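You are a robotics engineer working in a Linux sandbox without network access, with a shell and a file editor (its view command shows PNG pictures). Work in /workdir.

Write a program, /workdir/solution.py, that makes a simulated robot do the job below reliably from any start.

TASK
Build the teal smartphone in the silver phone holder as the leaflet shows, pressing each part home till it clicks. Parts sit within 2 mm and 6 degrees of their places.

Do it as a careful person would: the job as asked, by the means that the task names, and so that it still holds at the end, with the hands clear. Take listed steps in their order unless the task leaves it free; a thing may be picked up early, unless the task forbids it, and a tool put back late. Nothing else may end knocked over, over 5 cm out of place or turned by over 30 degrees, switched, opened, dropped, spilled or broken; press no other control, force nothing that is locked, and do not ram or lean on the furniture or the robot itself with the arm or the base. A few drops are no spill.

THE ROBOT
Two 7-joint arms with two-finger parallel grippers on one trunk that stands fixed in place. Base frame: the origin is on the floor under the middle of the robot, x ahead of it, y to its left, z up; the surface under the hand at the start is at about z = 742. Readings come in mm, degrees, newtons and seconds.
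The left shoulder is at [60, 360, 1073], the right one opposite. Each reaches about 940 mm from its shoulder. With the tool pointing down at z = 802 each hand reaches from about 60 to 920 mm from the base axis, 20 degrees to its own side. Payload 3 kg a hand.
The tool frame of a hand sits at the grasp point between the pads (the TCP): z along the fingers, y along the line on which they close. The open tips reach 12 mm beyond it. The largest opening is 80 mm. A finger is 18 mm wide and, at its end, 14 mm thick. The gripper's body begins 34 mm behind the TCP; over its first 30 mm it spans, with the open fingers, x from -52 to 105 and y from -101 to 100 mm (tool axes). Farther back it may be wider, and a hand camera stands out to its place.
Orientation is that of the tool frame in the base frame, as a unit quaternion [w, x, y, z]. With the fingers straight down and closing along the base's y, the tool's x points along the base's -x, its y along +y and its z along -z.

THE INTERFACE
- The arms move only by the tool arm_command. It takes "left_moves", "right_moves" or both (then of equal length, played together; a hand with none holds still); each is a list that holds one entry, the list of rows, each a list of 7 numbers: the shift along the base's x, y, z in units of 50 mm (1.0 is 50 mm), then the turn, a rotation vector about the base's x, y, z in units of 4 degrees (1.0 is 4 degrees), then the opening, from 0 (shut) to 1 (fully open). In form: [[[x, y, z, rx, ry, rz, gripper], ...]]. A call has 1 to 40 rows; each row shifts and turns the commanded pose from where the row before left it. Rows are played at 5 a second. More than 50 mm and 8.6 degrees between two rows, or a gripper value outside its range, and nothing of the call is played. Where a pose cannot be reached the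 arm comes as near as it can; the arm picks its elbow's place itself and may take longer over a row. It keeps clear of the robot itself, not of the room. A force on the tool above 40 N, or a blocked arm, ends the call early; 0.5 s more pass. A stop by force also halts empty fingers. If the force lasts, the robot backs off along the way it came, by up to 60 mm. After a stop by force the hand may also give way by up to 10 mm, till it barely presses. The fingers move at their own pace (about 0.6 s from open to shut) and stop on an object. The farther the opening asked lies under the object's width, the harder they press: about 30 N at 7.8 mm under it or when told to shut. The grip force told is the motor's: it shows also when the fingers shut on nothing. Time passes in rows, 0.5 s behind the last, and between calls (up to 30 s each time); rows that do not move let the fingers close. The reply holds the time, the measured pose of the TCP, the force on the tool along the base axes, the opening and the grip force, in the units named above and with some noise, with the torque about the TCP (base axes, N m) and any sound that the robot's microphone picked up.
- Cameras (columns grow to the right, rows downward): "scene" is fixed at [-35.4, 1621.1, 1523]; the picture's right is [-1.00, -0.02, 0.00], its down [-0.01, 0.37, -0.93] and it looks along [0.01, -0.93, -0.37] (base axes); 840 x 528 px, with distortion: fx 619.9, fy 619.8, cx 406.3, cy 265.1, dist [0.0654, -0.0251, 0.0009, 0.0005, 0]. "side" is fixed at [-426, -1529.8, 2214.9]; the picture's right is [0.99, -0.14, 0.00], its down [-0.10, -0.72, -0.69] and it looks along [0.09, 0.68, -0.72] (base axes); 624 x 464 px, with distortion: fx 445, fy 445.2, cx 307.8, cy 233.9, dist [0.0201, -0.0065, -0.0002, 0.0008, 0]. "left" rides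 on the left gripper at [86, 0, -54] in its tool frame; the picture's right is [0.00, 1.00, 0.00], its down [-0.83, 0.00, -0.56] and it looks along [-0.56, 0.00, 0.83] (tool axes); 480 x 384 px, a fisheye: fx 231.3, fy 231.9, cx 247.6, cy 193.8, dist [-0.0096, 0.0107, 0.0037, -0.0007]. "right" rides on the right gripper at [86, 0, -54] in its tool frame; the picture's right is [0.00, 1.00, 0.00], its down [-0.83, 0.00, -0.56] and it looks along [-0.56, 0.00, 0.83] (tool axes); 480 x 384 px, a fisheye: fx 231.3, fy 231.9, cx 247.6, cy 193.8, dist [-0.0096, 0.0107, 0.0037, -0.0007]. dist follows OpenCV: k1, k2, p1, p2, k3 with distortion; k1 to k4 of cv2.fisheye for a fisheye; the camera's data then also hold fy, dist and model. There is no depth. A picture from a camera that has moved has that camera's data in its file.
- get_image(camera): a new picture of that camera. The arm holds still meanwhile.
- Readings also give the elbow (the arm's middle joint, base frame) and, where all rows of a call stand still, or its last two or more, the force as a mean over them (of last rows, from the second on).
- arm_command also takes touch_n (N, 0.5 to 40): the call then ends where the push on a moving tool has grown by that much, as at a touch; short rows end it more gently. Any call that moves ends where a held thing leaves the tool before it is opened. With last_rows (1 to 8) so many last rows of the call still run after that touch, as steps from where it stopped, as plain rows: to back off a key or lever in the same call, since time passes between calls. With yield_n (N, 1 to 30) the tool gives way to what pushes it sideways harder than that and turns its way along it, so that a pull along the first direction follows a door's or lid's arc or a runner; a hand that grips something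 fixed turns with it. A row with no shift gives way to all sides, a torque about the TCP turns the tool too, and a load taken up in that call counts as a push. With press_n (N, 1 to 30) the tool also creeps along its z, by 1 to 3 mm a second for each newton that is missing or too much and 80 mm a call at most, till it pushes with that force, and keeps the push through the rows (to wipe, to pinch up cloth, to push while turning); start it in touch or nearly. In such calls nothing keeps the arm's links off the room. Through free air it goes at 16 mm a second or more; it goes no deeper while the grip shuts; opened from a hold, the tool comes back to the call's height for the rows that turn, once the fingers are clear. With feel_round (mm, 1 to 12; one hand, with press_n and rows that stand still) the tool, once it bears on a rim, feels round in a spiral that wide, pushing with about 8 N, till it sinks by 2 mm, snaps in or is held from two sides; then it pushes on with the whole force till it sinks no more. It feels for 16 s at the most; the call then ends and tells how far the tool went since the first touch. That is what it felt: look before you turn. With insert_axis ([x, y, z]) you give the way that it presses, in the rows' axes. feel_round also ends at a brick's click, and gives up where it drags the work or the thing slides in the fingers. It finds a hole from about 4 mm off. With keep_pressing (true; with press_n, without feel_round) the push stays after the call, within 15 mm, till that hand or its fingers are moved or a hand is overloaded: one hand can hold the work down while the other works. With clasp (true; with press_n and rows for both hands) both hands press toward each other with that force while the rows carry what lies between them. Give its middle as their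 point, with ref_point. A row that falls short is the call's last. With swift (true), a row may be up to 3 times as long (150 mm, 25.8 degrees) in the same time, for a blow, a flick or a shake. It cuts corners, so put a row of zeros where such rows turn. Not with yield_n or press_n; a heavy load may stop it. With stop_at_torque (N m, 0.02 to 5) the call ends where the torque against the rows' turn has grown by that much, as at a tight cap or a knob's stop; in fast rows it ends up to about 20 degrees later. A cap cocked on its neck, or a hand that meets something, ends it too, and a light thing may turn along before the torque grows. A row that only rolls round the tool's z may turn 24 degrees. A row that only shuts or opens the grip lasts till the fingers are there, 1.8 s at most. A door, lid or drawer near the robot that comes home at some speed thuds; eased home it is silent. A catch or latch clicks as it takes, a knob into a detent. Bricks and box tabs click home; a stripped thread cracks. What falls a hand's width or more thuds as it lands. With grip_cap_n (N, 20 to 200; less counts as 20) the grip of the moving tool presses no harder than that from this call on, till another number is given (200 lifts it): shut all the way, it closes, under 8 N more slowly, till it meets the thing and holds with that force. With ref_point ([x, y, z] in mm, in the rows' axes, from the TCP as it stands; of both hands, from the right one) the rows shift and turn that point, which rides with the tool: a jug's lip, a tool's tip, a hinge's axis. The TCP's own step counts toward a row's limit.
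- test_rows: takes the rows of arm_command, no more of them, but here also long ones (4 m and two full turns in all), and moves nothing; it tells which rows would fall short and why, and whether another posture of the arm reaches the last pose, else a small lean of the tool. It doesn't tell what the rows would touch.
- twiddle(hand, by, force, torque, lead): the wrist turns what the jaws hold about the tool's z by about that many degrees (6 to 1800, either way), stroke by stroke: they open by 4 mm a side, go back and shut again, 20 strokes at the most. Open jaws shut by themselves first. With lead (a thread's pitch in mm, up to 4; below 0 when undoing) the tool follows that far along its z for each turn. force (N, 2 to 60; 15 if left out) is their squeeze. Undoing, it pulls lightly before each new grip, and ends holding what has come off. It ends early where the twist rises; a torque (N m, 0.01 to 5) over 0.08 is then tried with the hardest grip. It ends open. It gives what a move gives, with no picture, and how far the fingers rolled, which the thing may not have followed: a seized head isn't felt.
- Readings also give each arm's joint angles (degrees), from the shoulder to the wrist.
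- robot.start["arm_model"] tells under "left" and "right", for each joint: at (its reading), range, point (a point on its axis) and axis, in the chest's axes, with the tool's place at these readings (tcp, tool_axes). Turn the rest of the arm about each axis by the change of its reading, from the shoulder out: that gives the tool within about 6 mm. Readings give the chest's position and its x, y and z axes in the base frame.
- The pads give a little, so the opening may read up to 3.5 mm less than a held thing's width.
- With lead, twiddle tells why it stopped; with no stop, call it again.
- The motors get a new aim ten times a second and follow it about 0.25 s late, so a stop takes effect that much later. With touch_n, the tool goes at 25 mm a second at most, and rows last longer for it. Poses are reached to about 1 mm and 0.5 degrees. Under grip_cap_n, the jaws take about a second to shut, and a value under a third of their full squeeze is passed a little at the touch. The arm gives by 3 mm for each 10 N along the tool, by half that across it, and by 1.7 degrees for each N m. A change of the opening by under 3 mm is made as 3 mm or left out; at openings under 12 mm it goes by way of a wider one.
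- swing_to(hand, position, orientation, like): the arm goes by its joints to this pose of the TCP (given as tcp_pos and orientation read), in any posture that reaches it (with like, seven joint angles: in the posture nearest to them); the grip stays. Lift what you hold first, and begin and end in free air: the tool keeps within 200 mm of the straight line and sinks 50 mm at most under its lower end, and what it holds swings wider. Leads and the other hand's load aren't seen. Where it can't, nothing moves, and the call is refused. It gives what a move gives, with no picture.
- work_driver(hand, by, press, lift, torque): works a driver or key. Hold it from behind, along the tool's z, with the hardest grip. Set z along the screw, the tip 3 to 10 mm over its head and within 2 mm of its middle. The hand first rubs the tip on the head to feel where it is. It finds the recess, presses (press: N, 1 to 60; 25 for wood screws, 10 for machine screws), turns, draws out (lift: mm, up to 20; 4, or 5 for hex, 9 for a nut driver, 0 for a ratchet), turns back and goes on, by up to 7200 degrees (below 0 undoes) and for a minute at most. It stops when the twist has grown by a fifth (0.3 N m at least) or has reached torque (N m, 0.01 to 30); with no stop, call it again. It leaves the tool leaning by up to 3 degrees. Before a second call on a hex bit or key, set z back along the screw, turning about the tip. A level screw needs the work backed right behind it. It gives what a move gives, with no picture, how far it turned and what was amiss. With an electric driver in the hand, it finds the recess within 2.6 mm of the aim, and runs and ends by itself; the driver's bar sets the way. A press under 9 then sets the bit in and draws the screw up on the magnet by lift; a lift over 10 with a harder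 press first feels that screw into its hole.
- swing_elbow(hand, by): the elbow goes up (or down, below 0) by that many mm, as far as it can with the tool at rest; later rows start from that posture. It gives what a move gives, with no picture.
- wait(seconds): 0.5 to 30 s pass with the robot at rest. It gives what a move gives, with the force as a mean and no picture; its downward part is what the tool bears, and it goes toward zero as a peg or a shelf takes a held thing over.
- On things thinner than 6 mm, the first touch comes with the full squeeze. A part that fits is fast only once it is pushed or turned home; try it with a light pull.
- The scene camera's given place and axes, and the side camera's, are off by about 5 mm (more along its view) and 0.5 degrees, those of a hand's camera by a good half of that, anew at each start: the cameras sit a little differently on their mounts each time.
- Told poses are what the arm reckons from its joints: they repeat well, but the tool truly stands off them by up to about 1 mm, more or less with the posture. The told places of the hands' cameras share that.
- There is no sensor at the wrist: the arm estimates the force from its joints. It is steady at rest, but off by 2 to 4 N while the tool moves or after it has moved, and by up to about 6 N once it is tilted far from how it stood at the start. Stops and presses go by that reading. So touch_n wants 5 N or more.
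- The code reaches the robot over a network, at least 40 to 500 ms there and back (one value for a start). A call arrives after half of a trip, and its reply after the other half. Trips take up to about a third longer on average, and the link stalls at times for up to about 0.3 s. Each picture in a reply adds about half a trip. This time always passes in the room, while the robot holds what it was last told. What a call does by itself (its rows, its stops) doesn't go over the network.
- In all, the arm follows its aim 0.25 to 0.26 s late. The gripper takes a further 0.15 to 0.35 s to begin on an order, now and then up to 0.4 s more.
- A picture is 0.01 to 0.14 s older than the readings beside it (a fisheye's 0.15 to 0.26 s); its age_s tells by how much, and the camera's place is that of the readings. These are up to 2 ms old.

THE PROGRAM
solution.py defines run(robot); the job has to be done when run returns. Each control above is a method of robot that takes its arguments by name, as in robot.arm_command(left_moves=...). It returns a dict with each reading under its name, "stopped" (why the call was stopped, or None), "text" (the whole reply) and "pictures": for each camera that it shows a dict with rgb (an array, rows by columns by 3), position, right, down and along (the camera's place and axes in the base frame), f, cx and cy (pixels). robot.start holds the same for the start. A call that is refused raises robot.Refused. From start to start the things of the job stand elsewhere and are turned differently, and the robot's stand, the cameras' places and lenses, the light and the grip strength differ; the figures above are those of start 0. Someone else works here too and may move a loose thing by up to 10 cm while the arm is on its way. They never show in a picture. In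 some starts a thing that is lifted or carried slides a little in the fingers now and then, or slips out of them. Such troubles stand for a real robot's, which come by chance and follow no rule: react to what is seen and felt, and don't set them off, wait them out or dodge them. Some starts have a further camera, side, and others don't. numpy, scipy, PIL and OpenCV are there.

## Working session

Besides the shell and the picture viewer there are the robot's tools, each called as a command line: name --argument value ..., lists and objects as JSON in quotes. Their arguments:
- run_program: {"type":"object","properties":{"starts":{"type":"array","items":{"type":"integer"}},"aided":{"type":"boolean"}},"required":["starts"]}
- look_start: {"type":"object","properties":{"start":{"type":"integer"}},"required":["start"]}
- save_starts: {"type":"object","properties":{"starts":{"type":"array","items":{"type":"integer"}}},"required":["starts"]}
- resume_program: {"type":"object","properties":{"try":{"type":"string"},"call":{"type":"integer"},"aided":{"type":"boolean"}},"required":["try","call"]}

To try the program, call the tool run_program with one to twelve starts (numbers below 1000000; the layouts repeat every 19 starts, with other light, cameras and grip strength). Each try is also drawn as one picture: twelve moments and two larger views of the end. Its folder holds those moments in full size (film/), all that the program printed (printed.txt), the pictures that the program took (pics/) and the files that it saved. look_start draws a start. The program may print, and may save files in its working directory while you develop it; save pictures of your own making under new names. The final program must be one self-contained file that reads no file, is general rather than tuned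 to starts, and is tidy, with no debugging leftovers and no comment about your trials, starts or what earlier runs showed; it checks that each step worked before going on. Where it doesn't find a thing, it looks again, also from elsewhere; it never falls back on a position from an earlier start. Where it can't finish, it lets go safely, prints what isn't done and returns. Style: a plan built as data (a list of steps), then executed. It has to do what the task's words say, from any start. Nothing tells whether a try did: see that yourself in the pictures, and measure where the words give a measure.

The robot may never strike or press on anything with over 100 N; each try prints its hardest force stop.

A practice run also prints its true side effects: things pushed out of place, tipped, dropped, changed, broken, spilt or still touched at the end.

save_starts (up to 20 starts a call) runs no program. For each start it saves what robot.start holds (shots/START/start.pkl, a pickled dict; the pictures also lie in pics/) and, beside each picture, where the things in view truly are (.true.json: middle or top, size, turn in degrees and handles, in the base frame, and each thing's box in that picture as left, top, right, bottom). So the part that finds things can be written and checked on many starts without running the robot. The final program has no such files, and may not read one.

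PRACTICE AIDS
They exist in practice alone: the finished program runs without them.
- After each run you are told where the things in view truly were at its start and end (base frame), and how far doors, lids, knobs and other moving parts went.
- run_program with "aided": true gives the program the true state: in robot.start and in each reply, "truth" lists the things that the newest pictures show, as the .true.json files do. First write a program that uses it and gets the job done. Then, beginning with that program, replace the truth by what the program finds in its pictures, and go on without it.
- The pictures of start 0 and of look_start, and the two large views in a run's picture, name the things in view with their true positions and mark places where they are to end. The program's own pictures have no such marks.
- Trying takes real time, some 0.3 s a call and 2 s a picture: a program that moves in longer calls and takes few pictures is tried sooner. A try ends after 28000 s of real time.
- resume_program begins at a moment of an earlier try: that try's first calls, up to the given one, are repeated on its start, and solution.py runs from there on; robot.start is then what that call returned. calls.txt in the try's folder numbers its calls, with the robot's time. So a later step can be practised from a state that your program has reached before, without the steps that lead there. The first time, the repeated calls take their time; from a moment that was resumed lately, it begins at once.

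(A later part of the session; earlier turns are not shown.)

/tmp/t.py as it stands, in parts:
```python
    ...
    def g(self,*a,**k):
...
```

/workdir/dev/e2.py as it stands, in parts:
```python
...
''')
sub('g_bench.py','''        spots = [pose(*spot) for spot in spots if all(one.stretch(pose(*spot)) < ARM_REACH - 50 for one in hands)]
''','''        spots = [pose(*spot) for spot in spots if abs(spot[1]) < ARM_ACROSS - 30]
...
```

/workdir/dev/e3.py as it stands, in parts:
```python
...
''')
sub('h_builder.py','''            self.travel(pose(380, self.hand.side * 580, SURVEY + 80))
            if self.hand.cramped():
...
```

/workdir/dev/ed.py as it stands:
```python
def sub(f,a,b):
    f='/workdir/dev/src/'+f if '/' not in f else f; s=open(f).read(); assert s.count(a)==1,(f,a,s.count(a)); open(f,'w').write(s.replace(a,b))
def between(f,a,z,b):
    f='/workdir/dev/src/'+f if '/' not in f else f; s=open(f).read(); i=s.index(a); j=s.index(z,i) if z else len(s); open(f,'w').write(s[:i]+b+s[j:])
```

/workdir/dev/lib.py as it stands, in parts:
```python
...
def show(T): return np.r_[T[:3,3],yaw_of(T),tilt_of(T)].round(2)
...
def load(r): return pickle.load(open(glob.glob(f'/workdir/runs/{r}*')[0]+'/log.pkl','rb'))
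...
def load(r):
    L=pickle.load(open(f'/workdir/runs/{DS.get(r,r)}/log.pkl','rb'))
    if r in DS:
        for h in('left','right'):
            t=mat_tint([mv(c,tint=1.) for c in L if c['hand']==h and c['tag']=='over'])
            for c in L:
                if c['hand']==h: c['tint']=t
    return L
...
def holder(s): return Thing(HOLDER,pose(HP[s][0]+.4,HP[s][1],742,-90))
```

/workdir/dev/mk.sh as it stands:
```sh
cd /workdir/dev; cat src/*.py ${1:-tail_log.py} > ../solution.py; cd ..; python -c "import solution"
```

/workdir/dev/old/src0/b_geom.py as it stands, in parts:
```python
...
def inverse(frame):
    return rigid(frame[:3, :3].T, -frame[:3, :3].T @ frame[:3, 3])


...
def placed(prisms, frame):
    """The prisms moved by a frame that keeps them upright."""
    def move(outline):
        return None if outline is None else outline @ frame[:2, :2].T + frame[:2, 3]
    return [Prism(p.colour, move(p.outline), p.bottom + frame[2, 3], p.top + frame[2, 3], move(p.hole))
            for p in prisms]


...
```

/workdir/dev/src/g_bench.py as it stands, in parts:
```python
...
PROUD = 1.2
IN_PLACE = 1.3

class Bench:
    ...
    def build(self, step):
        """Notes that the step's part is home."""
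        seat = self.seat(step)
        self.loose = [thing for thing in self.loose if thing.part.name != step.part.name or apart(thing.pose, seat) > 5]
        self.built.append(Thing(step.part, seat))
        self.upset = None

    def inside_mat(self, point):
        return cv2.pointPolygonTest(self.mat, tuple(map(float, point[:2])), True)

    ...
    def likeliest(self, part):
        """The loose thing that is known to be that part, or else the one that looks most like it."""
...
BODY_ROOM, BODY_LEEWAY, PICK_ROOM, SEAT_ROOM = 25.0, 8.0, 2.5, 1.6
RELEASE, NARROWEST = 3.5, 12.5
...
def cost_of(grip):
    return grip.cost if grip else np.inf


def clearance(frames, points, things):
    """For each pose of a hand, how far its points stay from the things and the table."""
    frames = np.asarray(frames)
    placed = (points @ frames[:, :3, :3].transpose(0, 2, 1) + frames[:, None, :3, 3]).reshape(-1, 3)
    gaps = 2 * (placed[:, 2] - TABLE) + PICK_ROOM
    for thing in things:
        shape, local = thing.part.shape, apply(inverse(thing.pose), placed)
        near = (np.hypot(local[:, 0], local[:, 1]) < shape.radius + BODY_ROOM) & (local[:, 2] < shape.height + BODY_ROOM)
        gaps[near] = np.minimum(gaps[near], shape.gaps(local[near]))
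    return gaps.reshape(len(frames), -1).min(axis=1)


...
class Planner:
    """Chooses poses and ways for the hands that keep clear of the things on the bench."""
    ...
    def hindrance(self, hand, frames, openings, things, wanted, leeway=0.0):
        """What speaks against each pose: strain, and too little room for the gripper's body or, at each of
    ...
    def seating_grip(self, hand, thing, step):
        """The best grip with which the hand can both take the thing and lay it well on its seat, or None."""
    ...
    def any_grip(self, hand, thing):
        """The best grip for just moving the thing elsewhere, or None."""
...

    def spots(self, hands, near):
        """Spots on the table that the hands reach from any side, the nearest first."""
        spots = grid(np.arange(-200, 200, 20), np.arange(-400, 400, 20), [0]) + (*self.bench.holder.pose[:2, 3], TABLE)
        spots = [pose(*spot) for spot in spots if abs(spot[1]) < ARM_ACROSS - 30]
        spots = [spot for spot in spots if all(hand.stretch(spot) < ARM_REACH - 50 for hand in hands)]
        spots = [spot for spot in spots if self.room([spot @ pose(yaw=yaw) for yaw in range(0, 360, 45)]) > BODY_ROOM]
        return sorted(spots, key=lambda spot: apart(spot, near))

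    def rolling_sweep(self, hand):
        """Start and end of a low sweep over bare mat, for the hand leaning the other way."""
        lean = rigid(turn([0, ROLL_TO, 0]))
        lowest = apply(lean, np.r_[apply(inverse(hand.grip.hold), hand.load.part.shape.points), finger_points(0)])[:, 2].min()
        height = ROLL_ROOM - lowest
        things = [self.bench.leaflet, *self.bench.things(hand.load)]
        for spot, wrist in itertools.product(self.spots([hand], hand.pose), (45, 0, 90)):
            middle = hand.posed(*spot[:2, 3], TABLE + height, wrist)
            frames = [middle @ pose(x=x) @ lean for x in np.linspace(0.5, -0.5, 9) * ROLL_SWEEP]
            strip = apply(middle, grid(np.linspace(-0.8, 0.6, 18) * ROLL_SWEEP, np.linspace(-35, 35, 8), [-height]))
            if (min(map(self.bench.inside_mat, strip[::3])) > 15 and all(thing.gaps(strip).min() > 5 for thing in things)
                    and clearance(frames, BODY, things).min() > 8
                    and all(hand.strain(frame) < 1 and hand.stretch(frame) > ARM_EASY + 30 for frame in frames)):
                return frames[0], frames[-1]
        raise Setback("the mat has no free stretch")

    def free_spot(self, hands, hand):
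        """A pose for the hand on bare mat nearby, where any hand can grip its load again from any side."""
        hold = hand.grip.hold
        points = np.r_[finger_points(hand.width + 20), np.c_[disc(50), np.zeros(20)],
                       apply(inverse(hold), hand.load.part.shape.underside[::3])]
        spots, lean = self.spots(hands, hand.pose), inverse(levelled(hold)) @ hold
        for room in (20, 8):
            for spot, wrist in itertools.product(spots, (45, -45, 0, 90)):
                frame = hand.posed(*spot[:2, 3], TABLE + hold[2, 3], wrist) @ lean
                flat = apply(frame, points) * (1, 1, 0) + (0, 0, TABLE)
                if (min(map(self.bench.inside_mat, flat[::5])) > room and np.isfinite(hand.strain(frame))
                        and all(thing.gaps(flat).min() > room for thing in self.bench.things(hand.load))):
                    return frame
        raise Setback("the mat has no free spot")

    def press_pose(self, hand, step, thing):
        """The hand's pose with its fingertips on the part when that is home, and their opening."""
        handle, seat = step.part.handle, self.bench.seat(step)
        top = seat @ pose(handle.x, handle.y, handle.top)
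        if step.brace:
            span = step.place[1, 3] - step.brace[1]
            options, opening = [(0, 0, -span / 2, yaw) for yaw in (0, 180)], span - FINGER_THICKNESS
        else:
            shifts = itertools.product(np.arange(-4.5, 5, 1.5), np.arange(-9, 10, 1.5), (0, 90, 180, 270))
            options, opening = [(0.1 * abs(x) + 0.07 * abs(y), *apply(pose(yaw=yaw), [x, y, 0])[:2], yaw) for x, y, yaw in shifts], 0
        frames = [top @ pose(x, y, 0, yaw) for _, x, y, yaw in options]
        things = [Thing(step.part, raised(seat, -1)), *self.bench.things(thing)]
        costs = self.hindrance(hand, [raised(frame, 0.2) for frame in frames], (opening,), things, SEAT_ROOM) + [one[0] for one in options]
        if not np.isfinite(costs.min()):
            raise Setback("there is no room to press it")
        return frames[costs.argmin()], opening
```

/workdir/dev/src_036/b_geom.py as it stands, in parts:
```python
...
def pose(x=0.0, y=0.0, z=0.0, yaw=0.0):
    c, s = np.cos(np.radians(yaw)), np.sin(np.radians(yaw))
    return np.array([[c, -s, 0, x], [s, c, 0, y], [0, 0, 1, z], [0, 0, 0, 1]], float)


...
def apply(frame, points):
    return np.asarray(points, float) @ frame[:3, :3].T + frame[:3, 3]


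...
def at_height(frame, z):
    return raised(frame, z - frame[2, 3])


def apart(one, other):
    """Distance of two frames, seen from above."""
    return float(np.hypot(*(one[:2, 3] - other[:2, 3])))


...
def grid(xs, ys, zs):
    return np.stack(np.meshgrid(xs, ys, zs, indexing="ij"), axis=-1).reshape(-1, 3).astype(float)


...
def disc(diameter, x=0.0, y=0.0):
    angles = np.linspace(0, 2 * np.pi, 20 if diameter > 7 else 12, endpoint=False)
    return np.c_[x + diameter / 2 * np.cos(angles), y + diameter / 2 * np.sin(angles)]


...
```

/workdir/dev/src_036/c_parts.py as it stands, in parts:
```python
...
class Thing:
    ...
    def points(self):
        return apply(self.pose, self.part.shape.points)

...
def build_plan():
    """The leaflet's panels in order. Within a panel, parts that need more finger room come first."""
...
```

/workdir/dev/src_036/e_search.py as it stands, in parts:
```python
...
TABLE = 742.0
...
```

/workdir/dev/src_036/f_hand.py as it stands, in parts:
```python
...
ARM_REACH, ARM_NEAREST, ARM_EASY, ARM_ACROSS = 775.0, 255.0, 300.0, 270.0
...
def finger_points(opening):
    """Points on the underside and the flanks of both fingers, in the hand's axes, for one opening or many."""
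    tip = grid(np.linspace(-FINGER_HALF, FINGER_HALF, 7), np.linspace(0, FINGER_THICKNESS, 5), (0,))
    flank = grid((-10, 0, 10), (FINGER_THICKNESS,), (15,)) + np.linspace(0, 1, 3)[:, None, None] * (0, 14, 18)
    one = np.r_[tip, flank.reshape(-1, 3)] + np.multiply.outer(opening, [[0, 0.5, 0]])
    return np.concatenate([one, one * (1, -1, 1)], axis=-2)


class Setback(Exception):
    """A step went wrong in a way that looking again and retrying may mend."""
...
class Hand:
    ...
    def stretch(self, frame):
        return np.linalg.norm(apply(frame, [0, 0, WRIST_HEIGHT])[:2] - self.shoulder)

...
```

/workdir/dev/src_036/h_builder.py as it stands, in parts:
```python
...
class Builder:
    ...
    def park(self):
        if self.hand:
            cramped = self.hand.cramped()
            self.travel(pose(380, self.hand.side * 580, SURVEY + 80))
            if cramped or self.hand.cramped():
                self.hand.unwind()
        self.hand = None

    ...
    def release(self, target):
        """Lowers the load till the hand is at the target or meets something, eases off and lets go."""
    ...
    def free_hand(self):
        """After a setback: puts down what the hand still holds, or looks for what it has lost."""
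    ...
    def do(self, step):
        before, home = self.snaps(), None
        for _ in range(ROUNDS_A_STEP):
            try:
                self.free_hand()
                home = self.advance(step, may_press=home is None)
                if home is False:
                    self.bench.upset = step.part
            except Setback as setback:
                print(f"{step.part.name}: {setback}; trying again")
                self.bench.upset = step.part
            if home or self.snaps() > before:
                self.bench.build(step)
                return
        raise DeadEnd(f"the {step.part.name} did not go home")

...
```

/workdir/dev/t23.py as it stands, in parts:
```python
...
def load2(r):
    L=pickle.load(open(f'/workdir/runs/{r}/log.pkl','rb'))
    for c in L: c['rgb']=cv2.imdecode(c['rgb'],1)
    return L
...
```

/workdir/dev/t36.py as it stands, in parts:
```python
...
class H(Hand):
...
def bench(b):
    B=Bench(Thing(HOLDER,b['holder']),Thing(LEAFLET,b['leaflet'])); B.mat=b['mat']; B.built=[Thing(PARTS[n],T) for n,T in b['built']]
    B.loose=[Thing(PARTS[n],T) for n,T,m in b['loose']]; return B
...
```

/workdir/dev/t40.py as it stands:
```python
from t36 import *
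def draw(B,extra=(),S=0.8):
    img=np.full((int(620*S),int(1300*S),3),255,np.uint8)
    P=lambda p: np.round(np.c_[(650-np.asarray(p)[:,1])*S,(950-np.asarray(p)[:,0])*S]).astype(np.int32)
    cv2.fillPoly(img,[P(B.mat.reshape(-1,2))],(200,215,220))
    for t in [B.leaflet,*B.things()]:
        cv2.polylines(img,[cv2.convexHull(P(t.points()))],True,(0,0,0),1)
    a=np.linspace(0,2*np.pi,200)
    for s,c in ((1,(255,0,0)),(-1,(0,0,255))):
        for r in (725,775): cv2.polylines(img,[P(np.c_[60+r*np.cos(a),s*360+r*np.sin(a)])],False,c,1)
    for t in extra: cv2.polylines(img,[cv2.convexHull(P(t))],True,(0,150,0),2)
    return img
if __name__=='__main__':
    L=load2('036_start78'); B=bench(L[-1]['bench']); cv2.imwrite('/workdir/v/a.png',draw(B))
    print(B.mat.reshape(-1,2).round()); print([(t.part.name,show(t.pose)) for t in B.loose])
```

View /workdir/v/a.png

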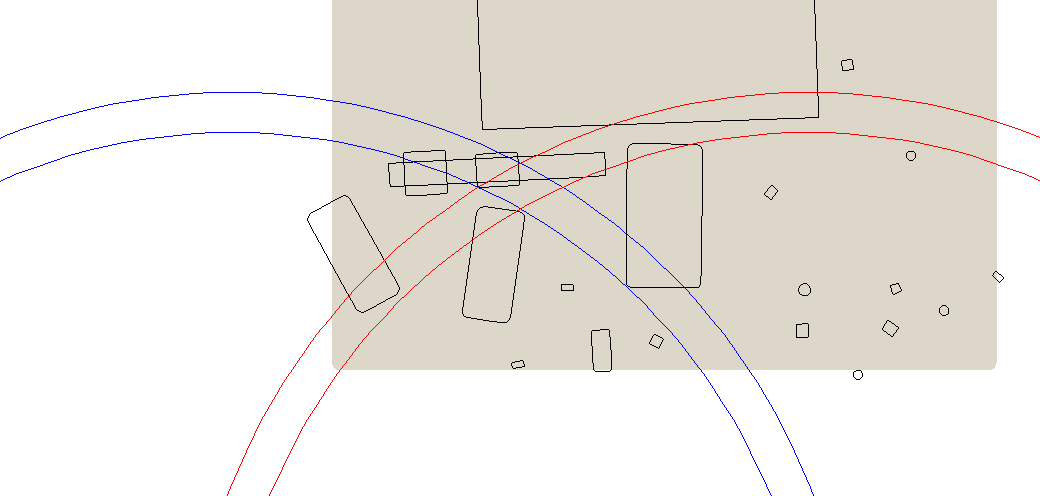

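```bash
cd /workdir/dev; cat > /tmp/e.py <<'E'
from ed import *
sub('g_bench.py','''def clearance(frames, points, things):
    """For each pose of a hand, how far its points stay from the things and the table."""''','''def clearance(frames, points, things, floor=TABLE):
    """For each of some poses, how far the points that it carries stay from the things and the table."""''')
sub('g_bench.py','gaps = 2 * (placed[:, 2] - TABLE) + PICK_ROOM','gaps = 2 * (placed[:, 2] - floor) + PICK_ROOM')
between('g_bench.py','    def spots(self, hands, near):','    def rolling_sweep(self, hand):','''    def spots(self, hand):
        """Spots on the mat that the hand reaches from any side, the nearest first."""
        spots = grid(np.arange(-200, 200, 20), np.arange(-400, 400, 20), [0]) + (*self.bench.holder.pose[:2, 3], TABLE)
        spots = [pose(*spot) for spot in spots if self.bench.inside_mat(spot) > 15]
        spots = [spot for spot in spots if hand.stretch(spot) < ARM_REACH - 20 and -hand.side * spot[1, 3] < ARM_ACROSS - 30]
        spots = [spot for spot in spots if self.room([spot @ pose(yaw=yaw) for yaw in range(0, 360, 45)]) > BODY_ROOM]
        return sorted(spots, key=lambda spot: apart(spot, hand.pose))

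''')
sub('g_bench.py','self.spots([hand], hand.pose)','self.spots(hand)')
between('g_bench.py','    def free_spot(self, hands, hand):','    def press_pose(','''    def free_spot(self, hands, hand):
        """The best pose for the hand to leave its load at: nearby, well on the mat, with room all round,
        and where any hand can grip it again."""
        def drawback(spot):
            overhang = max(shape.radius + 35 - self.bench.inside_mat(spot[:3, 3]), 0)
            beyond = max(0, abs(spot[1, 3]) + 60 - ARM_ACROSS, *(one.stretch(spot) + 60 - ARM_REACH for one in hands))
            return apart(spot, hand.pose) / 100 + overhang / 20 + (beyond / 15) ** 2

        shape, hold, things = hand.load.part.shape, hand.grip.hold, self.bench.things(hand.load)
        spots, yaws = self.spots(hand), range(0, 360, 30)
        landings = np.array([spot @ pose(yaw=yaw) for spot in spots for yaw in yaws])
        footprint = np.r_[apply(hold, finger_points(hand.width + 20)[::3]), np.c_[disc(50), np.zeros(20)], shape.underside[::7]]
        room = clearance(landings, footprint * (1, 1, 0), things, floor=0)
        costs = (np.repeat([drawback(spot) for spot in spots], len(yaws)) + (np.maximum(20 - room, 0) / 5) ** 2
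                 + self.hindrance(hand, landings @ hold, (hand.width + RELEASE,), things, PICK_ROOM) + np.where(room > 4, 0, np.inf))
        if not np.isfinite(costs.min()):
            raise Setback("the mat has no free spot")
        return landings[costs.argmin()] @ hold

''')
sub('h_builder.py','''        self.free_hand()
        self.park()


def insist''','''        with contextlib.suppress(Setback):
            self.free_hand()
        if self.hand and self.hand.load:
            self.release(at_height(self.hand.pose, TABLE))
        self.park()


def insist''')
sub('g_bench.py','IN_PLACE = 1.3','IN_PLACE = 1.4')
E
python /tmp/e.py; cat ed.py; cat > t41.py <<'E'
from t40 import *
import resource
def put(B,t,step):
    P=Planner(B); hs=[H('left'),H('right')]
    gs=[P.seating_grip(h,t,step) for h in hs]
    h=min(hs,key=lambda h:h.stretch(t.pose)); g=P.any_grip(h,t)
    if g is None: return 'nogrip',None
    h.pose=t.pose@g.hold; h.grip=g; h.load=t; h.width=g.width-1
    t0=time.time(); F=P.free_spot(hs,h); dt=time.time()-t0; old=t.pose; t.pose=F@inverse(g.hold)
    g2=[P.seating_grip(x,t,step) for x in hs]; out=t.points(); new=t.pose; t.pose=old
    return '%-16s %s direct %s -> %s then %s  %.1fs'%(t.part.name,h.name,[round(cost_of(x),1) for x in gs],show(new),[round(cost_of(x),1) for x in g2],dt),out
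if __name__=='__main__':
    L=load2('036_start78'); B=bench(L[-1]['bench']); ex=[]
    for st in build_plan():
        t=B.likeliest(st.part)
        if t is not None:
            s,o=put(B,t,st); print(s)
            if o is not None and not st.part.small: ex.append(o)
            B.loose.remove(t)
        B.build(st)
    cv2.imwrite('/workdir/v/a.png',draw(bench(L[-1]['bench']),ex)); print(resource.getrusage(0).ru_maxrss/1e3)
E
python t41.py
```

```text
def sub(f,a,b):
    f='/workdir/dev/src/'+f if '/' not in f else f; s=open(f).read(); assert s.count(a)==1,(f,a,s.count(a)); open(f,'w').write(s.replace(a,b))
def between(f,a,z,b):
    f='/workdir/dev/src/'+f if '/' not in f else f; s=open(f).read(); i=s.index(a); j=s.index(z,i) if z else len(s); open(f,'w').write(s[:i]+b+s[j:])Traceback (most recent call last):
  File "/tmp/e.py", line 1, in <module>
    from ed import *
ModuleNotFoundError: No module named 'ed'
Traceback (most recent call last):
  File "/workdir/dev/t41.py", line 17, in <module>
    s,o=put(B,t,st); print(s)
        ~~~^^^^^^^^
  File "/workdir/dev/t41.py", line 9, in put
    t0=time.time(); F=P.free_spot(hs,h); dt=time.time()-t0; old=t.pose; t.pose=F@inverse(g.hold)
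                      ~~~~~~~~~~~^^^^^^
  File "/workdir/dev/src/g_bench.py", line 329, in free_spot
    raise Setback("the mat has no free spot")
lib.Setback: the mat has no free spot
```

```bash
cd /workdir/dev; python - < /tmp/e.py; python t41.py
```

```text
phone frame      left direct [inf, inf] -> [580.84 140.45 742.   -60.     0.  ] then [inf, np.float64(0.6)]  1.3s
charging board   right direct [inf, np.float64(0.1)] -> [540.84 -99.55 742.     0.     0.  ] then [inf, np.float64(0.1)]  1.7s
main board       left direct [inf, np.float64(1.2)] -> [640.84 -59.55 742.   -90.     0.  ] then [inf, np.float64(0.3)]  0.8s
earpiece         right direct [inf, np.float64(1.1)] -> [580.84 -59.55 742.    60.     0.  ] then [inf, np.float64(1.1)]  1.7s
radio shield     right direct [inf, inf] -> [640.84 -59.55 742.   -30.     0.  ] then [inf, np.float64(0.5)]  2.3s
processor shield right direct [inf, np.float64(0.2)] -> [ 540.84 -119.55  742.     90.      0.  ] then [inf, np.float64(0.2)]  1.7s
wide camera      right direct [inf, np.float64(0.3)] -> [ 540.84 -119.55  742.     90.      0.  ] then [inf, np.float64(0.3)]  1.6s
main camera      right direct [inf, np.float64(2.6)] -> [ 540.84 -159.55  742.     30.      0.  ] then [inf, np.float64(2.6)]  1.6s
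zoom camera      right direct [inf, np.float64(2.3)] -> [ 540.84 -159.55  742.     30.      0.  ] then [inf, np.float64(2.2)]  1.6s
loudspeaker      right direct [inf, np.float64(0.1)] -> [ 540.84 -159.55  742.    -90.      0.  ] then [np.float64(1.3), np.float64(0.1)]  1.8s
headphone port   right direct [inf, np.float64(0.6)] -> [ 540.84 -159.55  742.    120.      0.  ] then [inf, np.float64(0.6)]  1.6s
battery          left direct [inf, inf] -> [580.84 120.45 742.   -90.     0.  ] then [inf, np.float64(1.0)]  0.8s
back cover       left direct [inf, np.float64(0.5)] -> [620.84  40.45 742.     0.     0.  ] then [inf, np.float64(0.4)]  1.0s
lens cap         right direct [inf, np.float64(0.3)] -> [ 540.84 -159.55  742.     30.      0.  ] then [inf, np.float64(0.3)]  1.6s
lens cap         right direct [inf, np.float64(0.7)] -> [ 540.84 -159.55  742.    -30.      0.  ] then [inf, np.float64(0.4)]  1.6s
lens cap         right direct [inf, np.float64(0.4)] -> [ 540.84 -159.55  742.      0.      0.  ] then [inf, np.float64(0.4)]  1.6s
fingerprint reader right direct [inf, np.float64(0.2)] -> [ 540.84 -159.55  742.    -60.      0.  ] then [inf, np.float64(0.2)]  1.7s
238.756
```

View /workdir/v/a.png

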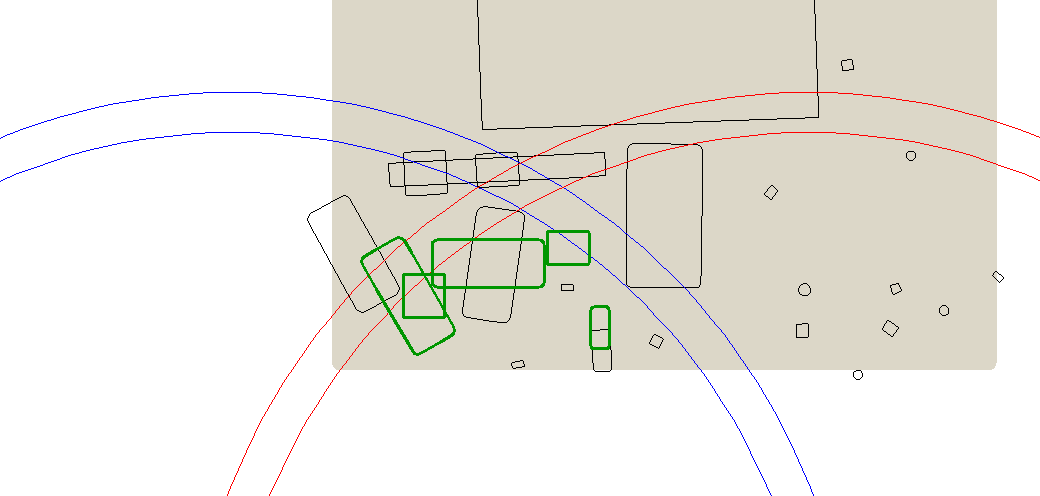

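```bash
cd /workdir/dev; sh mk.sh; grep -n -B8 -A14 "stopped" ../runs/036_start58/events.txt | cut -c1-250; python -c "
for s in (78,125,128,129,130,131,132,135,154,123,142,161): print(s,s%19,end=' | ')"
```

```text
211-143    phone [0.13 0.35 0.07] [-0.03  0.62  0.15]
212-143   measure right lens c > lens cap True [0.0, 1.65, 0.18] ('SEAT', [0.1, -0.3, 2.1, 134.8, 0.4], 'off 0.26') ([577.0, -145.0], 771.0, 128.0, 0)
213-143   press [1.5, -0.0, 3.8, 180.0, 0.0] 0
214-143    sink 5.7/0 4.8/0 4.4/2 4.3/5 4.0/9 3.8/13 2.8/16snap xy [0.5 0.2] F [ 0. -2.]
215-143 == fingerprint reader t 1752.3 real 1874 n 922
216-145   measure right finger > fingerprint reader True [1.21, 1.47, 0.0] [657.8, 37.9, 742.0, 14.1, 0.0] ([657.0, 39.0], 742.0, 65.0, 0)
217-145   pick fingerprint reader cost 0.5 hold [0.0, 0.0, 1.3, -15.0, 0.0] seatyaw 135 15.0 23.0
218-145    sink 4.0/-0 2.5/1 1.4/1 0.1/1 xy [-0.4  0.1] F [ 1. -0.]
219:145   ! move the right hand was stopped: stopped in row 1 (right hand): the force on the tool passed its limit at 40 N (the ([659.1, 38.5, 746.0, -1.0, 0.2], 10.7, 10.6, 0.7) 
220-145   ! in grasp
221-147   measure right finger > fingerprint reader True [-0.3, -0.24, 0.0] [657.5, 39.7, 742.0, 20.3, 0.0] ([657.0, 41.0], 742.0, 62.0, 0)
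222-147   pick fingerprint reader cost 0.7 hold [-1.9, 0.5, 1.3, -15.0, 0.0] seatyaw 135 15.0 23.0
223-147    sink 4.2/0 2.8/0 1.9/0 0.0/1 xy [-0.4 -0. ] F [-0. -1.]
224-147   held w 13.5 13.0
225-149    phone [-0.09  0.23 -0.06] [-0.16  0.66  0.02]
226-149    sink 3.8/-0 2.9/-0 1.7/0 -0.1/0 xy [0.5 0. ] F [-1.  1.]
227-151    phone [ 0.37 -0.04 -0.02] [0.24 0.46 0.08]
228-151   measure right finger > fingerprint reader True [-0.27, -0.27, -0.07] ('SEAT', [-0.1, 0.1, 1.6, 153.7, 0.1], 'off 0.15') ([547.0, -129.0], 771.0, 103.0, 0)
229-151   press [0.0, 0.0, 3.7, 180.0, 0.0] 0
230-151    sink 5.7/0 4.5/0 4.3/3 4.2/5 3.8/11 3.6/14 2.9/18snap xy [-0.7 -0.2] F [-4. -3.]
78 2 | 125 11 | 128 14 | 129 15 | 130 16 | 131 17 | 132 18 | 135 2 | 154 2 | 123 9 | 142 9 | 161 9 | 
```

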